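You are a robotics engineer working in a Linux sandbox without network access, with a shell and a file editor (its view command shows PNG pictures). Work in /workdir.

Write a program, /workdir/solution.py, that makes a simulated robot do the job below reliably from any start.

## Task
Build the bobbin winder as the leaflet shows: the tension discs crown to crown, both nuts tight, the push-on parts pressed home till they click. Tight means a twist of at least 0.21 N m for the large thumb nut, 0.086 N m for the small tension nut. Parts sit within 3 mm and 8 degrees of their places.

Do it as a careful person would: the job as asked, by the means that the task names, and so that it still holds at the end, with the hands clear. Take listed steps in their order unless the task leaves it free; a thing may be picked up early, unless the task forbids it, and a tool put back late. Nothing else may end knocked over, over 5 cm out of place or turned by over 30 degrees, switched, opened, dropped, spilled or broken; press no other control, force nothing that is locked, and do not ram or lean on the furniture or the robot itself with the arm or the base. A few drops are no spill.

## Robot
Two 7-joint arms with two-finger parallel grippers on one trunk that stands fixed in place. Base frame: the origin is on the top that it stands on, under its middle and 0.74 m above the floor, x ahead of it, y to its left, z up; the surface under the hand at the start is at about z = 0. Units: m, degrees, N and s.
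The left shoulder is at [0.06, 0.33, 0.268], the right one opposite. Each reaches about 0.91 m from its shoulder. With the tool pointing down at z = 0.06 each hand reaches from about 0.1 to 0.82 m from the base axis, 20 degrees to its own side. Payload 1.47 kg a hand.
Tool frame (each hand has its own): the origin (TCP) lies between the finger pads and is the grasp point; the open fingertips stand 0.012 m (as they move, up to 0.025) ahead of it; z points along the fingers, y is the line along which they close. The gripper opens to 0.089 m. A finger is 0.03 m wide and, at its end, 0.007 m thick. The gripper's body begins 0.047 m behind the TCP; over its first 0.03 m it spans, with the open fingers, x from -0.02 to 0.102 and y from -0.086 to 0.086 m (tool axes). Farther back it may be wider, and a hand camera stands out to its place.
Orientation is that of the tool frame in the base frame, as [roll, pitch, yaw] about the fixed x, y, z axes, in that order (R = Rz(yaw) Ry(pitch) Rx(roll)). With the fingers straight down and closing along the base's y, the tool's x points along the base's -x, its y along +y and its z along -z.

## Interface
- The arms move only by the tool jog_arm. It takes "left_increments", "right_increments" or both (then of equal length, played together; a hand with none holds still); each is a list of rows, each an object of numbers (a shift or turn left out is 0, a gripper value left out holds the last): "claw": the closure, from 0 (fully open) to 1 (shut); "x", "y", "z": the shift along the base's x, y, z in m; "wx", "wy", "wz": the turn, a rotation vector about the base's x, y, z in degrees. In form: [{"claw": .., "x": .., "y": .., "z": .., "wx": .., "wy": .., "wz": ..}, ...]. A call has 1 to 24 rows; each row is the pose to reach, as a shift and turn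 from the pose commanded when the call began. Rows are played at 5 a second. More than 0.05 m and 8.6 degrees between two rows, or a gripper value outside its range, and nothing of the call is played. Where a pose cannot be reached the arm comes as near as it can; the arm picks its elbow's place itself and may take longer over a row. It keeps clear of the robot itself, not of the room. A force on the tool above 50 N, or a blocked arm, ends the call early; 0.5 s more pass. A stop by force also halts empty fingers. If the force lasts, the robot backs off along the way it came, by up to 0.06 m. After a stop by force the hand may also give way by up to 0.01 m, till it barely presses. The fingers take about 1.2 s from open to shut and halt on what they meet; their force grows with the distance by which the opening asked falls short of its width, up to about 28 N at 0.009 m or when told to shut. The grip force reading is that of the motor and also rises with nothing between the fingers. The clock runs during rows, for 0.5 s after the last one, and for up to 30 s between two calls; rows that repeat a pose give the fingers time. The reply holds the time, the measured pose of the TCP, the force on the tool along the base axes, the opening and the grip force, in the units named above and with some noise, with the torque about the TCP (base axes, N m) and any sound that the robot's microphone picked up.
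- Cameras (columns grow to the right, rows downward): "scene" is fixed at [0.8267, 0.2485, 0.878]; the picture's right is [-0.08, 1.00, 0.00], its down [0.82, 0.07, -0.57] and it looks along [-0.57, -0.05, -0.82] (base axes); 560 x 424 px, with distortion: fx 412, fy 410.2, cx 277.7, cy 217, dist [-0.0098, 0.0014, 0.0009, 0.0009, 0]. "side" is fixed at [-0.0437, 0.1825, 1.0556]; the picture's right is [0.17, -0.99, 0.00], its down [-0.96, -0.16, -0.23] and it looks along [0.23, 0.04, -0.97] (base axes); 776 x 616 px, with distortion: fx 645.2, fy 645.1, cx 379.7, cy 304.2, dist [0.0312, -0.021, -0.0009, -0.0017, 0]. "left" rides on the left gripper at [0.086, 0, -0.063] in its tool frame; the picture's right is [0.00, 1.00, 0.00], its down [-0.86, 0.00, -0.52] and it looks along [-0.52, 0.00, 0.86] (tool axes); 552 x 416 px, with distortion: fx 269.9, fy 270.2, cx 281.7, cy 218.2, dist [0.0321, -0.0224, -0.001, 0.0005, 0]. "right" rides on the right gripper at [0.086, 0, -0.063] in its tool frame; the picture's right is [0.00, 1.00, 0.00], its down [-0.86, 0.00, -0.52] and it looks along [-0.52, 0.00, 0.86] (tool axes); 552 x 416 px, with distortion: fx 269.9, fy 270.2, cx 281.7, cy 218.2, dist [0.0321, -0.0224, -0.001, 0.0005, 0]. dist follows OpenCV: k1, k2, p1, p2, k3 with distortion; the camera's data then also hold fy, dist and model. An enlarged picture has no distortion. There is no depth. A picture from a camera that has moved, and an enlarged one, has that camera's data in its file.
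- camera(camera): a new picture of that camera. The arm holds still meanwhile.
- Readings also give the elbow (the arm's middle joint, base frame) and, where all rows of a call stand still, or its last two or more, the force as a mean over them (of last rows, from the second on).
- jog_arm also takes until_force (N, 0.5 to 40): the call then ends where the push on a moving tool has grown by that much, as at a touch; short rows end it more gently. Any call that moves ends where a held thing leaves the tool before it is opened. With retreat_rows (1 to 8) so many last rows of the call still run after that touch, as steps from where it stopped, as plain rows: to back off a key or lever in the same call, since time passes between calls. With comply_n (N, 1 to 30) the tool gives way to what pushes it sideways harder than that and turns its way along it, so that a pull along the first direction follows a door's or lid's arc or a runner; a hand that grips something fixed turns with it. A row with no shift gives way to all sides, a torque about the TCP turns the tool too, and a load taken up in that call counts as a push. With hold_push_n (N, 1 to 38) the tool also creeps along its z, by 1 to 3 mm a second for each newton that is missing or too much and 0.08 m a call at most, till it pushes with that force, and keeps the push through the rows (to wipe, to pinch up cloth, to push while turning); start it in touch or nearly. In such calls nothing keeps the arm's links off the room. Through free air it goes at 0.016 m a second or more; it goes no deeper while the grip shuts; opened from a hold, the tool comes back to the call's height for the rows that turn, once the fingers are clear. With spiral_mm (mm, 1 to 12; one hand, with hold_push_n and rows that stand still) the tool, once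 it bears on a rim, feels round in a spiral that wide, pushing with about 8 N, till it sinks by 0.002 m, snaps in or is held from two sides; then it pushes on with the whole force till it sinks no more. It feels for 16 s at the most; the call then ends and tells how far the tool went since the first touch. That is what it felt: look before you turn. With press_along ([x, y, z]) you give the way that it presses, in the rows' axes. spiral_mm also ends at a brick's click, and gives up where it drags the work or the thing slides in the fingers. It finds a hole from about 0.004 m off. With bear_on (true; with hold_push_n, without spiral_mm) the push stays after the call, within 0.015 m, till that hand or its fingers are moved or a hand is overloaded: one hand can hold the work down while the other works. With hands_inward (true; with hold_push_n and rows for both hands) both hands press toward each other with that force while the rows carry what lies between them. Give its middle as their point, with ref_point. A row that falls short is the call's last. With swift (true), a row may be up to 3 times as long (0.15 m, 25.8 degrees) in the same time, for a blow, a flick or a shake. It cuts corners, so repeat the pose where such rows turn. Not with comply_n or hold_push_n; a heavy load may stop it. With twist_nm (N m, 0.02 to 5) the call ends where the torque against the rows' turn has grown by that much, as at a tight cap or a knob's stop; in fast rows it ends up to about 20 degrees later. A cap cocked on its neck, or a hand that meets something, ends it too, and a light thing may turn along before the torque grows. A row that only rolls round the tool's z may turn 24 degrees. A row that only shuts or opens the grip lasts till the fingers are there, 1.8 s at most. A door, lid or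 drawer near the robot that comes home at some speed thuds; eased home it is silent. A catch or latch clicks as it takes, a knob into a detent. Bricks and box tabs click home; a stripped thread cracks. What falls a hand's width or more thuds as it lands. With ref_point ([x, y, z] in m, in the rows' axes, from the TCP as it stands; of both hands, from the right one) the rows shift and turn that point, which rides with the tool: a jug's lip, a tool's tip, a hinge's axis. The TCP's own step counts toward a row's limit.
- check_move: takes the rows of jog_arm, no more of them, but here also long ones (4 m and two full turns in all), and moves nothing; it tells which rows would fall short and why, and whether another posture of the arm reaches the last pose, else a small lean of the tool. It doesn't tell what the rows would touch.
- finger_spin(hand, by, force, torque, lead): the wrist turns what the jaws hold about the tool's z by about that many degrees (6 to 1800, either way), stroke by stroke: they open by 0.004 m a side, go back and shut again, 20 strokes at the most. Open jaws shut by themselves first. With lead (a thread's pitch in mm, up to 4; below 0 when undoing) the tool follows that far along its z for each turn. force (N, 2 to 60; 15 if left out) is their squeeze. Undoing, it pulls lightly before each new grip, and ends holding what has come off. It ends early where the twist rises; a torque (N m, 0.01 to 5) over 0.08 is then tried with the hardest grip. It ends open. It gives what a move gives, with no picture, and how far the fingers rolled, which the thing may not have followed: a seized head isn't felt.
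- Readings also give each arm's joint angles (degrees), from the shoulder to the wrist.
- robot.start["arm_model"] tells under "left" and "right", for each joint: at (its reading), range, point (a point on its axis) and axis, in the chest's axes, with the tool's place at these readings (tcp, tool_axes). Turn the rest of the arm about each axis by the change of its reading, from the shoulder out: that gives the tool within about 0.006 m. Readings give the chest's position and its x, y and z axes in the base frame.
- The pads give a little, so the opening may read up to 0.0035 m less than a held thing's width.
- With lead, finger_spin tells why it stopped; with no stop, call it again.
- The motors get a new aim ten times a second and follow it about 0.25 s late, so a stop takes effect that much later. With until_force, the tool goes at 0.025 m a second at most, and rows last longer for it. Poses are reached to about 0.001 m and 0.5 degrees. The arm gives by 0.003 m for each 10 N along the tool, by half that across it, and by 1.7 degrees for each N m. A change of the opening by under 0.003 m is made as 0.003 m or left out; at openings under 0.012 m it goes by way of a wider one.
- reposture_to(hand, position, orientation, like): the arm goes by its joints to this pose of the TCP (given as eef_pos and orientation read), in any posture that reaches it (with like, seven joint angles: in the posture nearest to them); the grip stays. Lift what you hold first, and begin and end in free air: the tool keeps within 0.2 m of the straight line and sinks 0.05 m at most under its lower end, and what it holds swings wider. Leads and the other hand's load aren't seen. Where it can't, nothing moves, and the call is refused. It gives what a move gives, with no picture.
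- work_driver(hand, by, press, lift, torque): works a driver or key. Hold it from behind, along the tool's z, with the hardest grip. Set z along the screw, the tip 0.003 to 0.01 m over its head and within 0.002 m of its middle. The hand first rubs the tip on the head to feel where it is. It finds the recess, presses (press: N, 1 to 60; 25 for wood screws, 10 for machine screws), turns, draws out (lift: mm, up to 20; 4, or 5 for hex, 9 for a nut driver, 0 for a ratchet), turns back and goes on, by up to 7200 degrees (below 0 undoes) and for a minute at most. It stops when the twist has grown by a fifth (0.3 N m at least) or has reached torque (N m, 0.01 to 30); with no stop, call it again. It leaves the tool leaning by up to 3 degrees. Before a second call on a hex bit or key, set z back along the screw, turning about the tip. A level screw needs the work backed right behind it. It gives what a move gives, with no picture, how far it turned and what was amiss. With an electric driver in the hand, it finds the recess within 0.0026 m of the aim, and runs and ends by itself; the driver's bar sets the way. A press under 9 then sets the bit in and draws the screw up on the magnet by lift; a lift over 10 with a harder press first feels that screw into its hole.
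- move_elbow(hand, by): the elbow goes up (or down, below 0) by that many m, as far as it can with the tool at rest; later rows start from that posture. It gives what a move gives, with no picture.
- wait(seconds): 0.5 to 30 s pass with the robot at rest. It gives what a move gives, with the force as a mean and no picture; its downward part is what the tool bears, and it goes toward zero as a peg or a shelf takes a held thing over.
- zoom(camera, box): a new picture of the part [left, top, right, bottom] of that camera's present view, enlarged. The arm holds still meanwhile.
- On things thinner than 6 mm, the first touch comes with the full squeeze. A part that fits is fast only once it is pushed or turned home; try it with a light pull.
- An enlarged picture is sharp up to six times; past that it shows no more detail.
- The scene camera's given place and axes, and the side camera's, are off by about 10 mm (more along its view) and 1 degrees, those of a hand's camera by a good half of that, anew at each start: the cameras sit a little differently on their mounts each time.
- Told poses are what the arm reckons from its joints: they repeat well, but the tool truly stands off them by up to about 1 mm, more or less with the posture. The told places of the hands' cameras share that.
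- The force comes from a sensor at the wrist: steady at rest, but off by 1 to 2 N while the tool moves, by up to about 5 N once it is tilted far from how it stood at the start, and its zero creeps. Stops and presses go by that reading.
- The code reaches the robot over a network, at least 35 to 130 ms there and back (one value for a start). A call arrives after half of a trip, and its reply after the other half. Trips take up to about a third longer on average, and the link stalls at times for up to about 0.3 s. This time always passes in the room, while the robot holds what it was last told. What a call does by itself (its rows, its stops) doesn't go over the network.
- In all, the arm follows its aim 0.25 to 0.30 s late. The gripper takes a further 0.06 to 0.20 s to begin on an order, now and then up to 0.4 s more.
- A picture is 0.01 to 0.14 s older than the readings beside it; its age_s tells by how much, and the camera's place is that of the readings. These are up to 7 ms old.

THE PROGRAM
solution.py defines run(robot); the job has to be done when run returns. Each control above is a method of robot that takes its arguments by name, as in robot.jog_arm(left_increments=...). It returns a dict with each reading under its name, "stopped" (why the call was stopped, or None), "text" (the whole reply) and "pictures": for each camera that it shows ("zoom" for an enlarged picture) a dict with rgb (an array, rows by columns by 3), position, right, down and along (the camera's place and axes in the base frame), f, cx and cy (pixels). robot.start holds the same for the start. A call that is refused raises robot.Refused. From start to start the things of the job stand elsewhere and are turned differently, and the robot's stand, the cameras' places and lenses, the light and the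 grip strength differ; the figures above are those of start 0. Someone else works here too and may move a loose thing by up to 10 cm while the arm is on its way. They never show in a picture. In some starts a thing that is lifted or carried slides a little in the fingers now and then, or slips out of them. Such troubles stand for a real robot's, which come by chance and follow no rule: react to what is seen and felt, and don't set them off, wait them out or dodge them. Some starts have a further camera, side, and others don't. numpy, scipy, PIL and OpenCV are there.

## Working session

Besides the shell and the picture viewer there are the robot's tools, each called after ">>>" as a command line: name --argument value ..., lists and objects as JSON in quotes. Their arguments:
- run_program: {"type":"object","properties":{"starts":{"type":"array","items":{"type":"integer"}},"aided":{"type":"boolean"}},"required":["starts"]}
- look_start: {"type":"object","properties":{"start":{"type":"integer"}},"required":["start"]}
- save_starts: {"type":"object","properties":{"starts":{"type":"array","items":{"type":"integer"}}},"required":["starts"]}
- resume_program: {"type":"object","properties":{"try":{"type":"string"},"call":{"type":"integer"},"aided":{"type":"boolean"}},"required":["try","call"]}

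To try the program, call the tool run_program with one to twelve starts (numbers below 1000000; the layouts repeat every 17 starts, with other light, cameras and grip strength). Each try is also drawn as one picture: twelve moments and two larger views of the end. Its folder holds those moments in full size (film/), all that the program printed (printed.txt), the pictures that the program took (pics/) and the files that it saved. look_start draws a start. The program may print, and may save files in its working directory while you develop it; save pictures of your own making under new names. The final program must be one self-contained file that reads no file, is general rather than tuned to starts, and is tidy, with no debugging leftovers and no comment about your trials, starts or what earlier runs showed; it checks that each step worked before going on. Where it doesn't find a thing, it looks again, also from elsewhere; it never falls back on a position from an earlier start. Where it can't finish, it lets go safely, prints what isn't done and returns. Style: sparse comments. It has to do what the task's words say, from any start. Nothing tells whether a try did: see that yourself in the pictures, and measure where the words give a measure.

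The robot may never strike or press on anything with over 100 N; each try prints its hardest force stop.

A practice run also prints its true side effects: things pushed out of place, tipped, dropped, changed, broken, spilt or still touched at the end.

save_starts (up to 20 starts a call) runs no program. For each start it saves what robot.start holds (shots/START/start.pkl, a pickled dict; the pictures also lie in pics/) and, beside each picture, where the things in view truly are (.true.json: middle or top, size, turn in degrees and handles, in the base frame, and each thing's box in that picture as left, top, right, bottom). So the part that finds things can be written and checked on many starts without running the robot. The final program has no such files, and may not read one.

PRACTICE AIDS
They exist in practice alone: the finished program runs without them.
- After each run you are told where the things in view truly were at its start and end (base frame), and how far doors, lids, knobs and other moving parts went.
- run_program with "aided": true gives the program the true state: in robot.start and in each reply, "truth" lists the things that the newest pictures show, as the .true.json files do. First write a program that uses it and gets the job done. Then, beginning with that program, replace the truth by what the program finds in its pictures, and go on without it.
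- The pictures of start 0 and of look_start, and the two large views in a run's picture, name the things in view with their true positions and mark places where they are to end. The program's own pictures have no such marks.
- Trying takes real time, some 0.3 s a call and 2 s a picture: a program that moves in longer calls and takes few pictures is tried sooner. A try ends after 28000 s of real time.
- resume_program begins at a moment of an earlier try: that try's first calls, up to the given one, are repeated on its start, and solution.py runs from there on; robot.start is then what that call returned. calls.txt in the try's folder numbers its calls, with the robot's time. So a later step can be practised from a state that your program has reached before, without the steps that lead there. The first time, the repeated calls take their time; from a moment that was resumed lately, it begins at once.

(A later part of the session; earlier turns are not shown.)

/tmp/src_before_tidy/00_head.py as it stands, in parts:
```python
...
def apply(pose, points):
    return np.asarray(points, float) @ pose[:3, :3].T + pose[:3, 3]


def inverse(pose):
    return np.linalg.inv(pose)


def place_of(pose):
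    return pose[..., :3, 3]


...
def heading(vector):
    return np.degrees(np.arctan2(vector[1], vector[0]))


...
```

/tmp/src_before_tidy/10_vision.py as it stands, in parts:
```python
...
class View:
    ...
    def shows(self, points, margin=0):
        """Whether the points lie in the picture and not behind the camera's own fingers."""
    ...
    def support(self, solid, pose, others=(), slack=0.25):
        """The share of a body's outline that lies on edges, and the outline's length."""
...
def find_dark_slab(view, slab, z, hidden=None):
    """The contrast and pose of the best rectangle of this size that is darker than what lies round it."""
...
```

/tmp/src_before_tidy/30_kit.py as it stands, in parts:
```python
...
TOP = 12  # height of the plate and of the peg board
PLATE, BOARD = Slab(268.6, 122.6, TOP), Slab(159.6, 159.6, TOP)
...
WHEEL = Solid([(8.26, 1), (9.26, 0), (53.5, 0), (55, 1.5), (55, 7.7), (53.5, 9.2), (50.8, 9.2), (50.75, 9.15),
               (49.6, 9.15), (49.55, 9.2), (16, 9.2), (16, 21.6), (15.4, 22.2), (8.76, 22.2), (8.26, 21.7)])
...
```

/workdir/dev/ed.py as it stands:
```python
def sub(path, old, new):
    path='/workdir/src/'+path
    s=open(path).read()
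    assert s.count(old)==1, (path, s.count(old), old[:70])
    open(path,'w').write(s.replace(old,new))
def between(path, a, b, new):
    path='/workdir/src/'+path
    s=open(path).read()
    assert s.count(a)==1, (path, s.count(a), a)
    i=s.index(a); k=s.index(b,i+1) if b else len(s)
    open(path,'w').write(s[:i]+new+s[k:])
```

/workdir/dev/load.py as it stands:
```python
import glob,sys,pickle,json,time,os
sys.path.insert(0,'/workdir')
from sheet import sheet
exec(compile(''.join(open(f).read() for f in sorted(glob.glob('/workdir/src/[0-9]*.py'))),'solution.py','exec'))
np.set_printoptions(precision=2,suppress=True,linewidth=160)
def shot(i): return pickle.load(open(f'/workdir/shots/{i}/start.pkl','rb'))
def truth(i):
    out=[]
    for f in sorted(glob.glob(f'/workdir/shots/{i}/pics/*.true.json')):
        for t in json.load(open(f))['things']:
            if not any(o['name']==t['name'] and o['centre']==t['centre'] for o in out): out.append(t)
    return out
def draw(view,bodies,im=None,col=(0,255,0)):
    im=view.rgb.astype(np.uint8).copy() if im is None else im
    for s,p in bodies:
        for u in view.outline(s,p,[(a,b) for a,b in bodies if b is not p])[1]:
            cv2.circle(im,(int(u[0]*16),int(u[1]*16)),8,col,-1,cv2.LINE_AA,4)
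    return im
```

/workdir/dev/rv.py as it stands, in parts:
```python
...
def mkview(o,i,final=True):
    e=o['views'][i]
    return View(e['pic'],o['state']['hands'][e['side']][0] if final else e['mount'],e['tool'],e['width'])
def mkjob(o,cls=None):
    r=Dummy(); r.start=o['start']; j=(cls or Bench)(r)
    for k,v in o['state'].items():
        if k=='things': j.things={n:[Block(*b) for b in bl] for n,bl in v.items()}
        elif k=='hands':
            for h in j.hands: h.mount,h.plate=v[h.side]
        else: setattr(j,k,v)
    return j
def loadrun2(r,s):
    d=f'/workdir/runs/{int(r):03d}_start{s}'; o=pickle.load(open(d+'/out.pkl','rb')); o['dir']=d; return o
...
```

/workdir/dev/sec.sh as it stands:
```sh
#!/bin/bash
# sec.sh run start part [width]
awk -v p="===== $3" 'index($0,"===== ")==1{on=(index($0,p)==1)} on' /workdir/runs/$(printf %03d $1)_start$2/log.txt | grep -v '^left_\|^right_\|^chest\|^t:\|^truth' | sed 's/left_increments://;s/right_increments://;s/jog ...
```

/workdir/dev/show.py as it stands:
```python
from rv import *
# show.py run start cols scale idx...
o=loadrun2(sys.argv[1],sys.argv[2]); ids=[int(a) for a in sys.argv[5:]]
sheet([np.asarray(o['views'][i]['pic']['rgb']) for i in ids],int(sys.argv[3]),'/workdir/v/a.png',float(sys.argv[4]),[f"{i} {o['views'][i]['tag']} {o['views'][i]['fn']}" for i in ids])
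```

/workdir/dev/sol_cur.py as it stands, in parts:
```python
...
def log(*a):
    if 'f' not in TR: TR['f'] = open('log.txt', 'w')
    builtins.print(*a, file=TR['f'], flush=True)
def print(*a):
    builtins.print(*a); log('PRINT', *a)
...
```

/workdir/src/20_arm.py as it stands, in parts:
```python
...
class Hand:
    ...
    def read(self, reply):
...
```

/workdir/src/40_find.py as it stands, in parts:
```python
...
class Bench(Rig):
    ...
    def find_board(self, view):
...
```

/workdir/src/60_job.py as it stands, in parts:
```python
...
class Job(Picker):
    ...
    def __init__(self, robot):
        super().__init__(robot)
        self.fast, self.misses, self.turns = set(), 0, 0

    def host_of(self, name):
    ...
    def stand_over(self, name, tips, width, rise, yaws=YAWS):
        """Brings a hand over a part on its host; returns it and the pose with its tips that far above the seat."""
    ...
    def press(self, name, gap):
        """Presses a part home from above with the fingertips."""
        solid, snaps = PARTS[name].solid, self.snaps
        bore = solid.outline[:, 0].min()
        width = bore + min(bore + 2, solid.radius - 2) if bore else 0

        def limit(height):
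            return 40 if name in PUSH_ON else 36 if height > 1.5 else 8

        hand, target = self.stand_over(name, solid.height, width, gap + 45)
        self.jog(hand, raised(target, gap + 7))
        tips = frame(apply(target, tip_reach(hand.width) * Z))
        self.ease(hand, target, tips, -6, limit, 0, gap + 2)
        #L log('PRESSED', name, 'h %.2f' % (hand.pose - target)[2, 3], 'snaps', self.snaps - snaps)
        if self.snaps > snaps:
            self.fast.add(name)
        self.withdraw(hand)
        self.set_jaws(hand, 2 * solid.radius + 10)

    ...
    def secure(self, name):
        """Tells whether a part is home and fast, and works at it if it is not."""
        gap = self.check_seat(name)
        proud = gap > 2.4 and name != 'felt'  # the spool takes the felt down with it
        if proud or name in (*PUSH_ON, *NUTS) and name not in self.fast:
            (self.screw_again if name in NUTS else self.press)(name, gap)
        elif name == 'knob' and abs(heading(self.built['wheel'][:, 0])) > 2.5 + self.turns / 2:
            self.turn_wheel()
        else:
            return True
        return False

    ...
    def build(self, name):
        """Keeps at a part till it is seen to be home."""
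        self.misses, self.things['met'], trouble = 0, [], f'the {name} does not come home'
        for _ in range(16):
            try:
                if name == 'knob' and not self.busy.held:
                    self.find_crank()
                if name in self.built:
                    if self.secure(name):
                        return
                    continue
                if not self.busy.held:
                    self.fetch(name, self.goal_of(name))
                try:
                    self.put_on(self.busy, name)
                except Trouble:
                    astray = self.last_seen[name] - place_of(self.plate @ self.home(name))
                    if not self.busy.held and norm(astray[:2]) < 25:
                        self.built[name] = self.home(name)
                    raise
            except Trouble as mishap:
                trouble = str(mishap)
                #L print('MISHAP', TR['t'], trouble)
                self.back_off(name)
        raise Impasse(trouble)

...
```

```bash
cd /workdir; grep -E '=====|WHEEL|MISHAP|EASED|TWISTS|CHECK|PICK|PRESSED|REARR|NUDGE' runs/044_start72/log.txt | cut -c1-170 | sed -n 8,75p
```

```text
CHECK spindle [-0.34  0.21 -0.08 -0.02  0.07  0.  ] 0.79
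===== tyre 244.4 50.829682806
PRINT MISHAP 262.1 the tyre is not where it was
PRINT MISHAP 290.2 the tyre is not where it was
PRINT MISHAP 300.0 the tyre is not where it was
PRINT MISHAP 317.8 the tyre is not where it was
PICK tyre left cost 8.0 lean 12 off [  7.77 -11.21  -1.45] [-29.24   6.31   5.24] grip [-0.6   0.   26.03]
PRINT MISHAP 355.8 the tyre is not where it was
PICK tyre right cost 5.2 lean 12 off [0.17 0.05 0.  ] [-0. -0.  0.] grip [ 2.62  0.   25.98]
EASED tyre h -2.44 way 19.9 lift 0.0 snaps 0
CHECK tyre [-0.14 -0.3   1.37  0.09 -0.05 -0.  ] 0.82
PRESSED tyre h -0.03 snaps 1
CHECK tyre [-0.04  0.03  0.02 -0.07 -0.03  0.  ] 0.73
===== bobbin 453.1 121.68135753
PICK bobbin left cost 6.4 lean 12 off [ 0.34  1.49 -0.  ] [-0.  0.  0.] grip [ 3.5   0.   28.45]
EASED bobbin h -0.73 way 13.9 lift 0.0 snaps 0
CHECK bobbin [-0.18  0.28 -0.39 -0.21 -0.   -0.  ] 0.79
===== wheel 501.5 130.18166025
PICK wheel right cost 9.3 lean 0 off [ 0.13 -0.32  0.01] [ -0.    -0.01 126.32] grip [ 0.    0.   36.35]
PICK wheel right cost 9.3 lean 0 off [-0.54 -0.22  0.  ] [-0.    0.01  0.09] grip [ 0.    0.   36.35]
PRINT MISHAP 566.1 the wheel slipped out of the fingers
PICK wheel right cost 8.0 lean 7 off [-0.33 -0.55  0.74] [ 2.62 -0.11 24.65] grip [ 0.    0.   36.35]
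PICK wheel right cost 9.3 lean 6 off [ 0.25  0.04 -0.16] [-0.07 -0.04  0.15] grip [-0.   -0.   36.35]
PRINT MISHAP 616.2 the wheel cannot be put on as it was held
PICK wheel right cost 8.8 lean 0 off [0.03 0.17 0.  ] [ 0.   -0.   67.83] grip [-0.    0.   36.35]
PICK wheel right cost 10.5 lean 0 off [ 0.11 -0.11  0.01] [-0.   -0.   -0.03] grip [-0.   -0.   36.35]
PRINT MISHAP 657.8 the wheel cannot be put on as it was held
PICK wheel right cost 11.1 lean 0 off [-0.3  -0.47  0.01] [ -0.     0.01 118.79] grip [ 0.    0.   36.35]
PICK wheel right cost 11.2 lean 0 off [ 0.4  0.5 -0. ] [ 0.01 -0.01  0.03] grip [-0.    0.   36.35]
EASED wheel h -0.08 way 23.9 lift 0.0 snaps 0
CHECK wheel [-0.56 -0.11 -0.05 -0.01  0.02  0.  ] 0.90
===== bush 720.9 174.321847572
PICK bush right cost 12.5 lean 0 off [ 0.22  0.16 -0.  ] [ 0. -0. -0.] grip [ 0.   -0.   34.29]
EASED bush h 15.71 way 38 lift 16.0 snaps 0
CHECK bush [-0.04  0.09  2.06 -0.54  0.75 -0.  ] 0.91
===== washer 756.9 177.385223558
PICK washer right cost 8.8 lean 12 off [0.37 0.41 0.  ] [ 0.  0. -0.] grip [ 0.25  0.   22.36]
EASED washer h 4.17 way 13.7 lift 4.0 snaps 0
CHECK washer [ 0.32  0.29  2.36  3.35 -0.66  0.  ] 0.65
===== large nut 801.7 185.983018067
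PICK large nut right cost 15.9 lean 12 off [-0.03  0.19  0.  ] [ 0. -0.  0.] grip [-7.13 -0.   30.49]
REARRANGE large nut -> 6.832908798837714e-12 [-25.43 150.11   0.  ] (0, 2, 4)
PICK large nut right cost 8.6 lean 0 off [-0.11  0.17 -0.  ] [ 0. -0. -0.] grip [ 0.   -0.   29.07]
EASED large nut h 7.09 way 11.3 lift 0.0 snaps 0
TWISTS large nut [0.   0.35] over seat 0.4
CHECK large nut [ 0.01  0.13 -1.04 -0.11 -1.01 -0.  ] 0.81
===== knob 1443.9 216.836311401
WHEEL [-70.02  -0.01   6.49] tilt 0.0 bare 30.62 capped -4.16 angle 155.6
PICK knob left cost 10.7 lean 36 off [ 0.63 -1.58 -0.  ] [-0.  0. -0.] grip [13.38  0.   35.81]
EASED knob h -0.57 way 16.4 lift 0.0 snaps 0
WHEEL [-69.51  -0.37   6.21] tilt 1.2 bare -0.48 capped 80.12 angle 155.8
CHECK knob [-0.04  0.23  0.69 -0.77 -1.35  0.01] 0.81
PRINT MISHAP 1531.2 no hand gets over the knob
WHEEL [-70.    -0.16   6.16] tilt 1.2 bare -2.41 capped 76.23 angle 156.1
CHECK knob [ 0.08  0.21  0.55 -0.71 -1.23  0.  ] 0.80
PRINT MISHAP 1583.8 no hand gets over the knob
WHEEL [-69.55  -0.21   6.19] tilt 1.1 bare 2.21 capped 81.76 angle 156.0
CHECK knob [ 0.06  0.2   0.63 -0.74 -1.29  0.  ] 0.81
PRINT MISHAP 1631.4 no hand gets over the knob
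WHEEL [-69.47  -0.29   6.01] tilt 1.1 bare 1.94 capped 82.79 angle 154.7
CHECK knob [-0.38  0.4   1.23 -0.48 -0.9   0.  ] 0.80
PRINT MISHAP 1674.5 no hand gets over the knob
WHEEL [-69.64  -0.07   6.28] tilt 1.1 bare 0.59 capped 80.67 angle 155.9
CHECK knob [ 0.02  0.22  0.7  -0.59 -0.99  0.  ] 0.82
PRINT MISHAP 1718.6 no hand gets over the knob
WHEEL [-69.58   0.12   6.31] tilt 1.1 bare 0.56 capped 81.79 angle 156.3
CHECK knob [ 0.15  0.2   0.47 -0.71 -1.2   0.01] 0.78
PRINT MISHAP 1764.4 no hand gets over the knob
```

```bash
cd /workdir; dev/sec.sh 44 72 "large nut" 230 | awk '/EASED/{f=1} f' | grep -v '^ view' > /tmp/ln.txt; wc -l /tmp/ln.txt; head -24 /tmp/ln.txt; echo ...; tail -24 /tmp/ln.txt | cut -c1-150; grep -n 'view.*' runs/044_start72/log.txt | awk -F'view ' '{print $2}' | awk '{print $1}' | tail -1; awk '/===== wheel/{f=1} /===== knob/{g=1} f&&/^ +view/{print $2; if(g&&++n>1)exit}' runs/044_start72/log.txt | tr '\n' ' '
```

```text
334 /tmp/ln.txt
EASED large nut h 7.09 way 11.3 lift 0.0 snaps 0
 [957.1] finger_spin hand:right by:1800 force:15 torque:0.273 lead:1.25 -> [114.9 220.1 81.4] w27.4 F [-0.6 1.9 -0.1] the wrist has no room to roll | fingers rolled: 0.0 / strokes: 0
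 [958.4] jog 2r:claw=0.62 -> [114.9 220. 81.4] w34.6 F [-0.4 0.9 -0.8] | 
 [959.4] jog 2r:z=-6.58 until_force:4 -> [115.1 220.2 74.1] w34.6 F [-0.2 0.8 -0.8] | 
 [963.4] jog 3r:wx=0.22 wy=-0.06 wz=21.00 -> [114.9 220. 74.1] w34.6 F [-0.2 0.8 -0.8] | 
 [965.0] jog 2r:claw=1.00 -> [114.9 220.1 74.1] w27.7 F [-0.4 0.9 -0.8] | 
 [966.5] jog 4r:wx=-0.28 wy=0.07 wz=-27.00 twist_nm:0.21 -> [114.9 220. 74. ] w27.7 F [-0.6 0.9 -0.5] | 
 [967.7] jog 2r:claw=0.62 -> [114.9 220. 73.9] w33.5 F [-0.3 1. -0.6] | 
 [969.2] jog 4r:wx=0.28 wy=-0.07 wz=27.00 -> [115.5 219.7 74.3] w33.5 F [-0.2 0.7 -0.8] | 
 [970.9] jog 2r:claw=1.00 -> [115.4 220.1 74.4] w27.4 F [-0.2 2.3 -0.8] | 
 [972.3] jog 4r:wx=-0.28 wy=0.07 wz=-27.00 twist_nm:0.21 -> [115.3 219.8 74.3] w27.4 F [-0.1 0.8 -0.5] | 
 [973.8] jog 2r:claw=0.62 -> [115.3 219.8 74.3] w34.6 F [-0.2 0.7 -0.8] | 
 [975.2] jog 4r:wx=0.28 wy=-0.07 wz=27.00 -> [115. 220.2 74.1] w34.6 F [-0.3 0.6 -0.5] | 
 [976.7] jog 2r:claw=1.00 -> [115.3 220.1 74. ] w26.6 F [ 0. 0.5 -0.6] | 
 [978.1] jog 4r:wx=-0.28 wy=0.07 wz=-27.00 twist_nm:0.21 -> [115.2 219.8 73.9] w26.6 F [-0.2 0.2 -0.8] | 
 [979.4] jog 2r:claw=0.62 -> [115.2 219.9 73.9] w33.5 F [-0.4 0.8 -0.8] | 
 [980.9] jog 4r:wx=0.28 wy=-0.07 wz=27.00 -> [115. 220.6 75.2] w33.5 F [-0.2 0.8 -0.7] | 
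 [982.5] jog 2r:claw=1.00 -> [115.3 220.1 73.9] w27.7 F [-0.6 1.6 -0.6] | 
 [984.0] jog 4r:wx=-0.28 wy=0.07 wz=-27.00 twist_nm:0.21 -> [115.3 219.8 73.8] w27.7 F [-1.2 0.3 -0.8] | 
 [985.2] jog 2r:claw=0.62 -> [115.3 219.9 73.8] w33.5 F [-0.1 0.7 -0.7] | 
 [986.7] jog 4r:wx=0.28 wy=-0.07 wz=27.00 -> [115.5 220.4 74. ] w33.5 F [-0.1 0.8 -0.7] | 
 [988.3] jog 2r:claw=1.00 -> [115.4 220.1 74. ] w27.7 F [-0.4 -0.6 -0.4] | 
 [989.8] jog 4r:wx=-0.28 wy=0.07 wz=-27.00 twist_nm:0.21 -> [115.3 219.8 73.9] w27.7 F [-0.8 0.1 -0.7] | 
 [991.2] jog 2r:claw=0.62 -> [115.4 219.8 73.9] w33.5 F [-0.3 0.7 -0.8] | 
...
 [1415.8] jog 4r:wx=-0.28 wy=0.07 wz=-27.00 twist_nm:0.21 -> [115. 220. 74.7] w28.1 F [-0.1 0.9 -1.3] | 
 [1417.0] jog 2r:claw=0.62 -> [115. 220. 74.7] w33.8 F [-0.2 0.9 -1.1] | 
 [1418.5] jog 4r:wx=0.28 wy=-0.07 wz=27.00 -> [114.8 220. 74.3] w33.8 F [-0.1 0.9 -0.8] | 
 [1420.0] jog 2r:claw=1.00 -> [115.3 220.2 74.4] w27.7 F [-0.1 1.9 -0.9] | 
 [1421.4] jog 4r:wx=-0.28 wy=0.07 wz=-27.00 twist_nm:0.21 -> [115.2 219.9 74.3] w27.7 F [-0.7 1.4 -1.1] | 
 [1422.8] jog 2r:claw=0.62 -> [115.2 219.9 74.3] w33.5 F [-0.2 0.9 -1.1] | 
 [1424.3] jog 4r:wx=0.28 wy=-0.07 wz=27.00 -> [114.6 220.3 74.8] w33.5 F [-0.2 0.9 -1.2] | 
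 [1426.0] jog 2r:claw=1.00 -> [115. 220.2 74.7] w26.3 F [-0.2 0.9 -1.1] | 
 [1427.4] jog 4r:wx=-0.28 wy=0.07 wz=-27.00 twist_nm:0.21 -> [114.9 220.1 74.7] w26.3 F [-0.9 0.9 -1. ] | 
 [1428.9] jog 2r:claw=0.62 -> [114.9 220.1 74.6] w33.8 F [-0.2 0.9 -1. ] | 
 [1430.3] jog 4r:wx=0.28 wy=-0.07 wz=27.00 -> [115.2 220.6 74.3] w33.8 F [-0.4 1. -1. ] | 
 [1432.0] jog 2r:claw=1.00 -> [115. 220.3 74.3] w27.7 F [-0.4 -0.6 -0.8] | 
 [1433.1] jog 4r:wx=-0.28 wy=0.07 wz=-27.00 twist_nm:0.21 -> [115.6 220.1 74.3] w27.7 F [-0.1 0.2 -0.8] stopped in row 3 (right hand): the torque grew
 [1434.6] jog 2r:claw=0.62 -> [115.6 220.1 74.3] w33.5 F [-0.2 1. -1.1] | 
 [1435.6] jog 1r:x=-0.70 z=0.52 wx=0.33 wy=0.06 wz=6.60 -> [114.2 220.7 75.2] w33.5 F [-0.1 1.2 -1.1] | 
 [1437.2] wait seconds:1 -> [114.5 220.7 74.2] w33.5 F [-0.1 1.1 -1.3] | 
 [1439.1] jog 3r:claw=1.00 -> [114.5 220.4 74.2] w26.6 F [-0.3 -0.3 -1. ] | 
 [1440.3] jog 3r:wx=-0.02 wy=0.01 wz=-2.20 -> [114.4 220.4 74.2] w26.6 F [ 0.3 0.5 -1.1] | 
TWISTS large nut [0. 0.35] over seat 0.4
 [1441.6] jog 2r:claw=0.61 -> [114.4 220.4 74.1] w35.3 F [-0.5 1.2 -1.1] | 
 [1442.8] jog 1r:z=38.75 -> [114.3 220.7 113.4] w35.3 F [-0.2 1. -1.2] | 
 [1443.9] wait seconds:0.5 -> [114.6 220.9 113.3] w35.3 F [-0.1 1. -1.2] | 
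 common shift [ 0.08 -0.03 0.33]
CHECK large nut [ 0.01 0.13 -1.04 -0.11 -1.01 -0. ] 0.81
212
125 126 127 128 129 130 131 132 133 134 135 136 137 138 139 140 141 142 143 144 145 146 147 148 149 150 151 152 153 154 155 156 157 158 159 160 161 162 163 164 165 166 167 168 169 170 171 172 173 174 175 176 177 178 
```

```bash
cd /workdir/dev; awk '/===== wheel/{f=1} /===== knob/{exit} f&&/^ +view|CHECK|EASED|GRIP|MISHAP/{print}' ../runs/044_start72/log.txt | cut -c1-120 | sed -n 1,200p | grep -B1 -E 'CHECK|GRIP wheel|MISHAP' | grep -v '^--' | head -60
```

```text
  view 128 right at [236. 133.   6.] 132.0
GRIP wheel rest [ 0.52  0.02 -0.29 -0.09 -0.08 -0.17] 0.86
PRINT MISHAP 566.1 the wheel slipped out of the fingers
  view 136 right at [228. 138.  12.] 132.0
GRIP wheel rest [ 0.05 -0.04 -0.07  0.04 -0.22 -0.04] 0.88
PRINT MISHAP 616.2 the wheel cannot be put on as it was held
  view 141 right at [255.  71.   6.] 132.0
GRIP wheel rest [-0.12  0.01 -0.4  -0.09 -0.06 -0.03] 0.84
PRINT MISHAP 657.8 the wheel cannot be put on as it was held
  view 147 right at [254.  71.   6.] 132.0
GRIP wheel rest [ 0.17  0.01 -0.39  0.08 -0.11 -0.32] 0.83
  view 148 right at [116. 218. 110.] 132.0
GRIP wheel  [ 0.07 -0.01 -0.14 -0.01  0.01  0.05] 0.85
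  view 151 right at [114. 220.  24.] 143.0
CHECK wheel [-0.56 -0.11 -0.05 -0.01  0.02  0.  ] 0.90
  view 156 right at [114. 220.  30.] 48.730000000000004
CHECK bush [-0.04  0.09  2.06 -0.54  0.75 -0.  ] 0.91
  view 161 right at [114. 220.  44.] 49.5
CHECK washer [ 0.32  0.29  2.36  3.35 -0.66  0.  ] 0.65
  view 176 right at [114. 220.  53.] 52.800000000000004
CHECK large nut [ 0.01  0.13 -1.04 -0.11 -1.01 -0.  ] 0.81
```

```bash
cd /workdir/dev; python3 show.py 44 72 3 0.62 148 151 156 161 176 177
```

```text
(no output)
```

View /workdir/v/a.png

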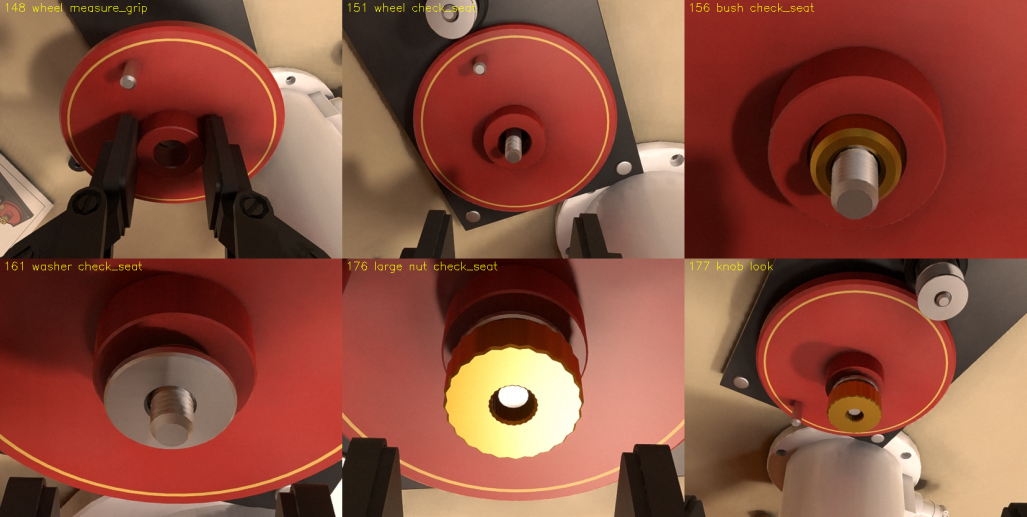

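```bash
cd /workdir; for d in runs/0{29,31,34,35,38,43,44}_start*; do [ -f $d/log.txt ] || continue; s=${d##*start}; echo -n "$(basename $d) L$((s%17)) short=$(grep -c 'twist_nm' $d/log.txt): "; grep '^WHEEL' $d/log.txt | awk '{printf "%s ", $NF}' | cut -c1-50; echo; done | grep -v '^$' | awk 'NF>3' | column -c 200; grep -h -A0 'until_force:25' runs/04[34]_start*/log.txt | cut -c1-190 | head -8
```

```text
  [1313.6] jog_arm left_increments:4r:x=-5.78 y=6.21 wz=-11.30 until_force:25 -> [345.  188.8  77.1] w27.3 F [ 2.2 -1.9  0.5]   | 
--
  [713.7] jog_arm left_increments:5r:x=-10.05 y=0.07 wz=-13.31 until_force:25 -> [310.7 227.4  76.4] w27.2 F [2.4 0.8 1.1]   | bash: column: command not found
```

```bash
cd /workdir; for d in runs/0{29,31,34,35,38,43,44}_start*; do [ -f $d/log.txt ] || continue; s=${d##*start}; echo -n "$(basename $d | sed 's/_start/:/') L$((s%17)) sh=$(grep -c 'twist_nm' $d/log.txt): $(grep '^WHEEL' $d/log.txt | awk '{printf "%s ", $NF}' | cut -c1-30)| "; done; echo; grep -n 'WHEEL' runs/044_start72/calls.txt | head -2; grep -nE '^ *[0-9]+' runs/044_start72/calls.txt | awk '$0 ~ /14(4[0-9]|5[0-9])\./' | cut -c1-100 | head
```

```text
029:18 L1 sh=0: -0.1 0.9 0.4 | 029:20 L3 sh=0: 1.8 1.5 0.8 | 029:21 L4 sh=0: | 029:23 L6 sh=0: 1.4 1.8 1.4 | 029:28 L11 sh=0: 3.0 4.9 4.1 0.0 | 029:31 L14 sh=0: -0.7 -0.5 -0.5 | 029:32 L15 sh=0: 3.6 1.8 | 029:38 L4 sh=0: | 031:21 L4 sh=66: 0.1 -0.1 -0.5 | 031:28 L11 sh=0: | 031:38 L4 sh=65: -0.4 0.0 0.1 -0.3 | 031:55 L4 sh=66: -3.8 -4.1 -4.4 -1.6 | 034:34 L0 sh=0: -6.1 -6.2 -6.0 0.7 | 034:45 L11 sh=0: 4.2 4.1 4.8 1.2 | 035:47 L13 sh=0: 0.8 0.3 2.0 | 035:48 L14 sh=0: -29.5 -30.0 -0.8 | 035:49 L15 sh=0: -2.4 -1.5 -2.4 | 035:50 L16 sh=0: 0.2 2.4 1.0 | 035:53 L2 sh=0: | 035:54 L3 sh=0: -4.1 -4.6 -3.2 0.7 | 035:56 L5 sh=0: 176.9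 177.4 138.7 98.3 57.7 20| 035:57 L6 sh=0: 2.3 2.0 2.8 -0.6 | 035:58 L7 sh=0: -0.1 -0.0 -0.3 | 035:59 L8 sh=0: -2.5 -2.7 -2.0 | 035:60 L9 sh=0: 0.3 0.1 -0.2 | 038:54 L3 sh=0: | 043:61 L10 sh=0: -2.2 -0.8 -1.3 | 043:62 L11 sh=0: 2.4 2.4 2.4 | 044:63 L12 sh=0: 0.5 0.6 0.5 | 044:64 L13 sh=0: -0.9 -1.0 -0.9 | 044:65 L14 sh=0: 2.9 4.1 0.8 | 044:66 L15 sh=0: -0.1 -0.4 -0.1 | 044:67 L16 sh=0: 1.6 3.2 2.3 | 044:68 L0 sh=0: -0.6 -0.3 0.2 | 044:70 L2 sh=0: -0.1 -0.1 0.1 | 044:71 L3 sh=0: 4.9 5.8 6.1 0.1 | 044:72 L4 sh=80: 155.6 155.8 156.1 156.0 154.7 | 044:74 L6 sh=0: -0.1 -0.5 | 
1053:1053 1440.3 s jog_arm
1054:1054 1441.6 s jog_arm
1055:1055 1442.8 s jog_arm
1056:1056 1443.9 s wait
1057:1057 1444.1 s zoom
1058:1058 1446.1 s reposture_to
1059:1059 1448.2 s jog_arm
1060:1060 1449.3 s wait
1061:1061 1449.4 s zoom
1062:1062 1457.4 s reposture_to
```

```bash
cd /workdir; python3 - <<'EOF'
import glob,re
for d in sorted(glob.glob('runs/0[234]*_start*')):
    try: L=open(d+'/log.txt').read()
    except: continue
    if int(d[5:8])<29: continue
    w=re.findall(r'^WHEEL.* angle (\S+)',L,re.M)
    if not w: continue
    def z(n): return [round(float(m.split()[2]),1) for m in re.findall(r'^CHECK %s \[(.*?)\]'%n,L,re.M)]
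    print(d[5:].replace('_start',':'),'b',z('bush'),'w',z('wheel'),'s',z('washer'),'a',w[0],end=' | ')
EOF
```

```text
029:18 b [0.1] w [0.2] s [-0.3] a -0.1 | 029:20 b [-0.4] w [0.3] s [0.4] a 1.8 | 029:23 b [-0.2] w [0.2] s [0.1] a 1.4 | 029:28 b [-0.2] w [0.5] s [-0.7] a 3.0 | 029:31 b [-0.3] w [-0.1] s [-1.1] a -0.7 | 029:32 b [-0.2] w [0.3] s [-0.3] a 3.6 | 031:21 b [-0.4, 15.3, 12.5, 12.1, -0.1] w [-0.2] s [-0.2] a 0.1 | 031:38 b [-0.1, 13.6, 0.1] w [-0.2] s [0.1] a -0.4 | 031:55 b [-0.4, 17.3, -0.2] w [-0.2] s [-0.2] a -3.8 | 034:34 b [-0.3] w [2.0] s [0.1] a -6.1 | 034:45 b [-0.2] w [0.6] s [-0.1] a 4.2 | 035:47 b [-0.3] w [13.3, -0.2] s [0.3] a 0.8 | 035:48 b [0.0] w [2.2] s [0.3] a -29.5 | 035:49 b [0.1] w [0.4] s [-0.5] a -2.4 | 035:50 b [0.2] w [0.2] s [0.4] a 0.2 | 035:54 b [-0.0] w [1.9] s [-0.7] a -4.1 | 035:56 b [-0.1] w [2.2] s [0.6] a 176.9 | 035:57 b [0.4] w [0.5] s [0.9] a 2.3 | 035:58 b [0.4] w [0.7] s [-0.3, 0.0] a -0.1 | 035:59 b [0.2] w [0.3] s [-0.5] a -2.5 | 035:60 b [-0.5] w [0.2] s [0.7] a 0.3 | 039:47 b [0.1] w [17.1, 0.1] s [0.5] a -10.2 | 039:48 b [-0.1] w [1.7] s [0.2] a 110.2 | 043:61 b [-0.3] w [1.4] s [-0.6] a -2.2 | 043:62 b [-0.3] w [2.4, 0.1] s [0.8] a 2.4 | 044:63 b [0.0] w [3.5, 0.1] s [-0.5] a 0.5 | 044:64 b [0.6] w [1.2] s [-0.3] a -0.9 | 044:65 b [0.1] w [1.3] s [0.3] a 2.9 | 044:66 b [0.0] w [0.3] s [-0.3] a -0.1 | 044:67 b [0.0] w [2.0] s [-0.9] a 1.6 | 044:68 b [-0.1] w [0.8] s [-0.7] a -0.6 | 044:70 b [-0.1] w [1.1] s [0.1] a -0.1 | 044:71 b [0.1] w [1.7] s [0.5] a 4.9 | 044:72 b [-0.4, 2.1] w [-0.1] s [2.4] a 155.6 | 044:74 b [-0.0] w [0.2] s [-0.3] a -0.1 | 
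```

```bash
cd /workdir; cat > /tmp/e.py <<'EOF'
from ed import *
sub('60_job.py', """        proud = gap > 2.4 and name != 'felt'  # the spool takes the felt down with it
""", """        drags = name in ('bush', 'wheel') and name not in self.pressed  # the nut would drag a proud one round
        proud = gap > (1.1 if drags else 2.4) and name != 'felt'  # the spool takes the felt down with it
""")
sub('60_job.py', """        elif name == 'knob' and abs(heading(self.built['wheel'][:, 0])) > 2.5 + self.turns / 2:
""", """        elif name == 'knob' and self.turns < 9 and abs(heading(self.built['wheel'][:, 0])) > 2.5 + self.turns / 2:
""")
sub('60_job.py', """        self.fast, self.misses, self.turns = set(), 0, 0
""", """        self.fast, self.pressed, self.misses, self.turns = set(), set(), 0, 0
""")
sub('60_job.py', """        hand, target = self.stand_over(name, solid.height, width, gap + 45)
""", """        self.pressed.add(name)
        hand, target = self.stand_over(name, solid.height, width, gap + 45)
""")
sub('60_job.py', """        self.misses, self.things['met'], trouble = 0, [], f'the {name} does not come home'
""", """        self.misses, self.pressed, self.things['met'], trouble = 0, set(), [], f'the {name} does not come home'
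""")
EOF
cd dev; PYTHONPATH=. python3 /tmp/e.py; cd ..; grep -c "self.pressed" src/60_job.py
dev/sec.sh 44 72 tyre 200 | grep -E 'view|seen|MISHAP|PICK' | grep -v 'seen.*\[\]' | grep -B1 -E 'seen|MISHAP|PICK' | grep -v '^--' | cut -c1-190 | head -44
```

```text
4
 view 82 right at [ 135. -150. 24.] 52.800000000000004
 seen [ 135. -150. 24.] [('small nut', 22, np.float64(0.45), 0, [135.0, -161.1, 6.0])]
PRINT MISHAP 262.1 the tyre is not where it was
 view 84 right at [ 142. -158. 8.] 80
 seen [ 142. -158. 8.] [('tyre', 49, np.float64(0.5), 0, [137.2, -160.3, 4.0]), ('bobbin', 22, np.float64(0.44), 0, [136.6, -157.8, 5.7])]
 view 85 right at [ 336. -236. 8.] 80
 seen [ 336. -236. 8.] [('tyre', 60, np.float64(0.62), 90, [347.1, -247.0, 14.0]), ('spring', 14, np.float64(0.47), 90, [345.8, -241.4, 6.3])]
 view 89 right at [ 347. -247. 14.] 52.800000000000004
PRINT MISHAP 290.2 the tyre is not where it was
 view 91 left at [ 137. -160. 4.] 52.800000000000004
 seen [ 137. -160. 4.] [('tyre', 20, np.float64(0.41), 21, [128.1, -141.7, 9.1])]
PRINT MISHAP 300.0 the tyre is not where it was
 view 93 left at [ 123. -151. 8.] 80
 seen [ 123. -151. 8.] [('tyre', 55, np.float64(0.53), 0, [121.8, -145.6, 4.0]), ('bobbin', 24, np.float64(0.46), 0, [124.1, -146.8, 5.7])]
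 view 95 left at [132. -92. 8.] 80
 seen [132. -92. 8.] [('spring', 18, np.float64(0.45), 90, [147.8, -92.1, 6.3])]
 view 96 left at [87. 61. 20.] 80
 seen [87. 61. 20.] [('tyre', 90, np.float64(0.84), 90, [81.0, 70.1, 26.0])]
 view 103 left at [81. 70. 26.] 52.800000000000004
PRINT MISHAP 317.8 the tyre is not where it was
 view 105 left at [ 122. -146. 4.] 52.800000000000004
 seen [ 122. -146. 4.] [('tyre', 32, np.float64(0.44), 20, [124.8, -146.8, 8.1]), ('bobbin', 16, np.float64(0.4), 0, [125.6, -148.5, 5.7])]
 view 106 left at [ 125. -147. 8.] 52.800000000000004
 seen [ 125. -147. 8.] [('tyre', 28, np.float64(0.42), 18, [132.5, -158.1, 6.7]), ('small nut', 20, np.float64(0.43), 0, [134.6, -159.0, 6.0])]
PICK tyre left cost 8.0 lean 12 off [ 7.77 -11.21 -1.45] [-29.24 6.31 5.24] grip [-0.6 0. 26.03]
 view 107 right at [ 133. -158. 7.] 52.800000000000004
PRINT MISHAP 355.8 the tyre is not where it was
 view 109 right at [ 140. -153. 20.] 80
 seen [ 140. -153. 20.] [('tyre', 143, np.float64(0.9), 0, [135.0, -149.9, 24.0]), ('small nut', 25, np.float64(0.46), 0, [130.7, -151.5, 18.0]), ('washer', 12, np.float64(0.44), 24, [131.7,
 view 111 right at [ 265. -336. 8.] 80
 seen [ 265. -336. 8.] [('tyre', 45, np.float64(0.54), 90, [269.7, -353.0, 14.0])]
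 view 114 right at [ 135. -150. 24.] 52.800000000000004
 seen [ 135. -150. 24.] [('tyre', 140, np.float64(0.89), 0, [135.2, -149.8, 24.0])]
PICK tyre right cost 5.2 lean 12 off [0.17 0.05 0. ] [-0. -0. 0.] grip [ 2.62 0. 25.98]
```

```bash
cd /workdir; grep -n -i 'board' runs/044_start72/log.txt | cut -c1-160 | head -20; sed -n '/def find_board/,/^    def [a-z_]*(/p' src/40_find.py; grep -n 'seen.*tyre' runs/044_start72/log.txt | head -3 | cut -c1-200;  cd dev; python3 show.py 44 72 3 0.62 82 83 84 85 96 108
```

```text
    def find_board(self, view):
        def over_plate(points):
            return (abs(apply(inverse(self.plate), points)) < PLATE.half + 8)[..., :2].all(-1)

        contrast, rough = find_dark_slab(view, BOARD, TOP, over_plate)
        if contrast < 0.35:
            return
        starts = [shifted(rough, np.r_[rough[:3, :2] @ (u, v), 0, 0, 0]) for u in (-7, 0, 7) for v in (-7, 0, 7)]
        poses = [shifted(start, fit(lambda x: [(view, BOARD, shifted(start, x))], np.zeros(6), [6, 6, 0.1, 0.1, 0.1, 3],
                                    [4, 3, 2, 1.5])) for start in starts]
        self.board = max(poses + [self.board] * (self.board is not None),
                         key=lambda pose: view.support(BOARD, pose, slack=1)[0])
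        self.things['board'] = [box(self.board, -BOARD.half - TOP * Z, BOARD.half)]
        self.things['pegs'] = [cylinder(self.board @ frame((u * PEG_PITCH, v * PEG_PITCH, 0)), 6.5, 11)
                               for u in (-1, 0, 1) for v in (-1, 0, 1)]

    def in_view(self, view, points):
93:   seen [ 135. -155.   20.] [('tyre', 144, np.float64(0.9), 0, [134.6, -150.0, 24.0]), ('small nut', 18, np.float64(0.42), 0, [136.1, -153.3, 26.0]), ('washer', 13, np.float64(0.47), 0, [127.8, -15
155:   seen [ 104. -167.   20.] [('lower disc', 47, np.float64(0.69), 0, [122.8, -158.4, 13.5]), ('tyre', 29, np.float64(0.42), 23, [133.0, -151.4, 23.6]), ('spring', 19, np.float64(0.55), 90, [82.9, 
332:   seen [ 142. -158.    8.] [('tyre', 49, np.float64(0.5), 0, [137.2, -160.3, 4.0]), ('bobbin', 22, np.float64(0.44), 0, [136.6, -157.8, 5.7])]
```

View /workdir/v/a.png

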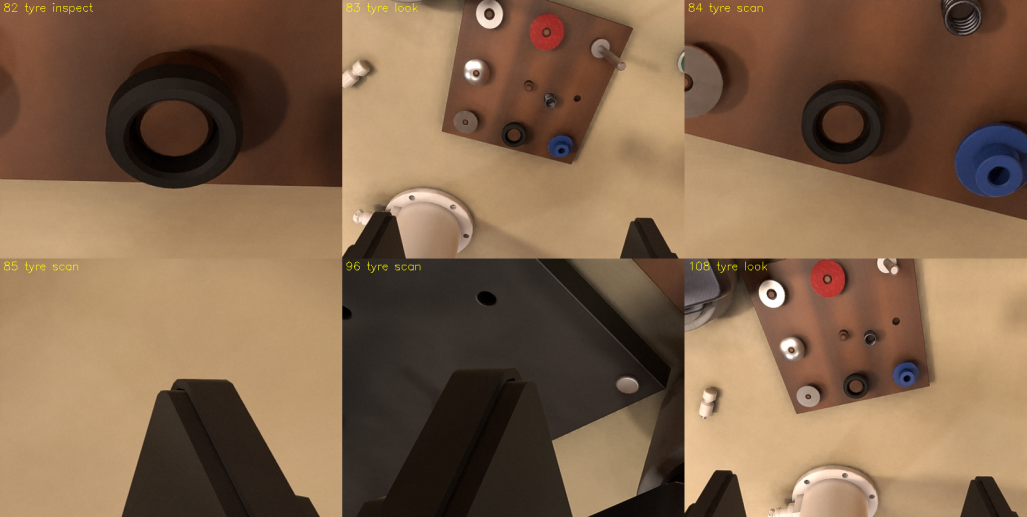

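```bash
cd /workdir; sed -n '/def in_view/,/^    def on_bench/p' src/40_find.py; sed -n '/^def find_dark_slab/,/^def [a-z_]*(/p' src/10_vision.py | head -60; grep -n -i 'finger' src/10_vision.py; cd dev; cat > t_bd.py <<'EOF'
from rv import *
o=loadrun2(44,72); j=mkjob(o,Job); good=j.board.copy(); print('final',place_of(good),heading(good[:,0])%90)
j.board=None
for i,e in enumerate(o['views'][:110]):
    v=mkview(o,i)
    if e['pic']['f']<620 and i>8:
        if j.board is None or v.shows(place_of(j.board),-60):
            before=j.board; j.find_board(v)
            if j.board is not None: print(i,'f %.0f'%e['pic']['f'],place_of(j.board),'%.1f'%(heading(j.board[:,0])%90),'changed' if j.board is not before else '', 'now %.2f good %.2f'%(v.support(BOARD,j.board,slack=1)[0],v.support(BOARD,good,slack=1)[0]), v.support(BOARD,j.board,slack=1)[1].round(), v.support(BOARD,good,slack=1)[1].round())
EOF
OMP_NUM_THREADS=1 python3 t_bd.py; grep -E '^ +view .* 300$' ../runs/044_start72/log.txt | head -20 | awk '{printf "%s ", $2}'
```

```text
    def in_view(self, view, points):
        """Whether the picture shows these places on the bench, and some room round them."""
        framed = view.shows(points[:, None] + 16 * np.array([X, -X, Y, -Y])).all(1) & (norm(points - view.eye) < 560)
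        return framed & (self.in_sight(view.eye, points, ('unseen', 'pegs', *PARTS, *SITES)) > 2)

    def on_bench(self, points):
def find_dark_slab(view, slab, z, hidden=None):
    """The contrast and pose of the best rectangle of this size that is darker than what lies round it."""
    middle, half = view.on_level(view.size / 2, z), 200
    grain = np.clip(1.5 / view.scale_at(middle), 1.5, 3.5)
    steps = np.arange(-half, half + 1) * grain
    image, shown = view.from_above(frame(middle), steps, steps, z, hidden)
    light = np.where(shown, np.log(image[..., :2].mean(2) + 8), np.nan).astype(np.float32)
    a, b = np.round(slab.half[:2] / grain).astype(int)
    best = (-1, None)
    for yaw in np.arange(0, 180, 2.0):
        warp = cv2.getRotationMatrix2D((half, half), yaw, 1)
        turned = cv2.warpAffine(light, warp, light.shape, borderValue=np.nan)
        score = 0
        for axis, offset, length in ((1, a, (1, 2 * b)), (0, b, (2 * a, 1))):
            for side in (-1, 1):
                rise = np.roll(turned, -side * (offset + 4), axis) - np.roll(turned, -side * (offset - 2), axis)
                score = score + cv2.blur(np.nan_to_num(np.clip(rise, -0.2, 0.5)), length) * max(length)
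        score = cv2.GaussianBlur(score / (2 * (a + b)), (0, 0), 1.5)
        row, column = np.unravel_index(score.argmax(), score.shape)
        if score[row, column] > best[0]:
            best = (float(score[row, column]), frame(middle, yaw * Z) @ frame((steps[column], steps[row], 0)))
    return best


def round_spots(view, size):
7:FINGER_HALF_WIDTH = 15
11:    """How far the fingertips stand ahead of the TCP at this opening."""
151:        """Whether the points lie in the picture and not behind the camera's own fingers."""
156:            for x in np.linspace(-1, 1, 3) * FINGER_HALF_WIDTH:
final [134.96 -94.36  12.01] 0.14352522185814143
14 31 40 49 56 65 83 92 108 129 137 142 166 Traceback (most recent call last):
  File "/workdir/dev/t_bd.py", line 9, in <module>
    if j.board is not None: print(i,'f %.0f'%e['pic']['f'],place_of(j.board),'%.1f'%(heading(j.board[:,0])%90),'changed' if j.board is not before else '', 'now %.2f good %.2f'%(v.support(BOARD,j.board,slack=1)[0],v.support(BOARD,good,slack=1)[0]), v.support(BOARD,j.board,slack=1)[1].round(), v.support(BOARD,good,slack=1)[1].round())
                                                                                                                                                                                                                                                        ^^^^^^^^^^^^^^^^^^^^^^^^^^^^^^^^^^^^^^^^^
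AttributeError: 'float' object has no attribute 'round'
```

```bash
cd /workdir; sed -n 145,166p src/10_vision.py; cd dev; cat > t_bd.py <<'EOF'
from rv import *
o=loadrun2(44,72); j=mkjob(o,Job); good=j.board.copy(); print('final',place_of(good),heading(good[:,0])%90)
j.board=None
for i in (14,31,40,49,56,65,83,92,108):
    v=mkview(o,i)
    if j.board is None or v.shows(place_of(j.board),-60):
        before=j.board; j.find_board(v)
        if j.board is not None: print(i,place_of(j.board),'%.1f'%(heading(j.board[:,0])%90),'changed' if j.board is not before else '', 'now %.2f %.0f'%v.support(BOARD,j.board,slack=1), 'good %.2f %.0f'%v.support(BOARD,good,slack=1), 'contrast %.2f'%find_dark_slab(v,BOARD,TOP,lambda p:(abs(apply(inverse(j.plate), p)) < PLATE.half + 8)[..., :2].all(-1))[0])
EOF
OMP_NUM_THREADS=1 python3 t_bd.py; python3 show.py 44 72 3 0.62 14 31 40 49 56 65
```

```text
        return self.eye + ray * (z - self.eye[2]) / min(ray[2], -1e-3)

    def scale_at(self, point):
        return self.f / apply(self.back, point)[2]

    def shows(self, points, margin=0):
        """Whether the points lie in the picture and not behind the camera's own fingers."""
        pixels = self.project(points)
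        shown = ((pixels > 3 - margin) & (pixels < self.size - 4 + margin)).all(-1)
        if self.tool is not None:
            rays = apply(inverse(self.tool), points) - CAMERA_AT
            for x in np.linspace(-1, 1, 3) * FINGER_HALF_WIDTH:
                share = (x - CAMERA_AT[0]) / np.minimum(rays[..., 0], -1e-6)
                at = CAMERA_AT + share[..., None] * rays
                shown &= ~((share < 1) & (abs(at[..., 1]) > self.width / 2 + 1.5)
                           & (abs(at[..., 1]) < self.width / 2 + 14 + np.maximum(-at[..., 2], 0))
                           & (at[..., 2] < tip_reach(self.width) + 1))
        return shown

    def sample(self, pixels):
        grid = pixels.reshape(len(pixels), -1, 2).astype(np.float32)
        colours = cv2.remap(self.smooth, grid[..., 0], grid[..., 1], cv2.INTER_CUBIC, borderMode=cv2.BORDER_REPLICATE)
final [134.96 -94.36  12.01] 0.14352522185814143
14 [134.59 -95.03  12.01] 0.2 changed now 0.91 303 good 0.88 303 contrast 0.58
40 [135.1  -94.55  11.99] 0.1 changed now 0.87 283 good 0.87 283 contrast 0.62
56 [ 11.31 -83.37  12.  ] 81.4 changed now 0.29 287 good 0.23 189 contrast 0.38
108 [134.96 -94.36  12.01] 0.1 changed now 0.99 239 good 0.99 239 contrast 0.58
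```

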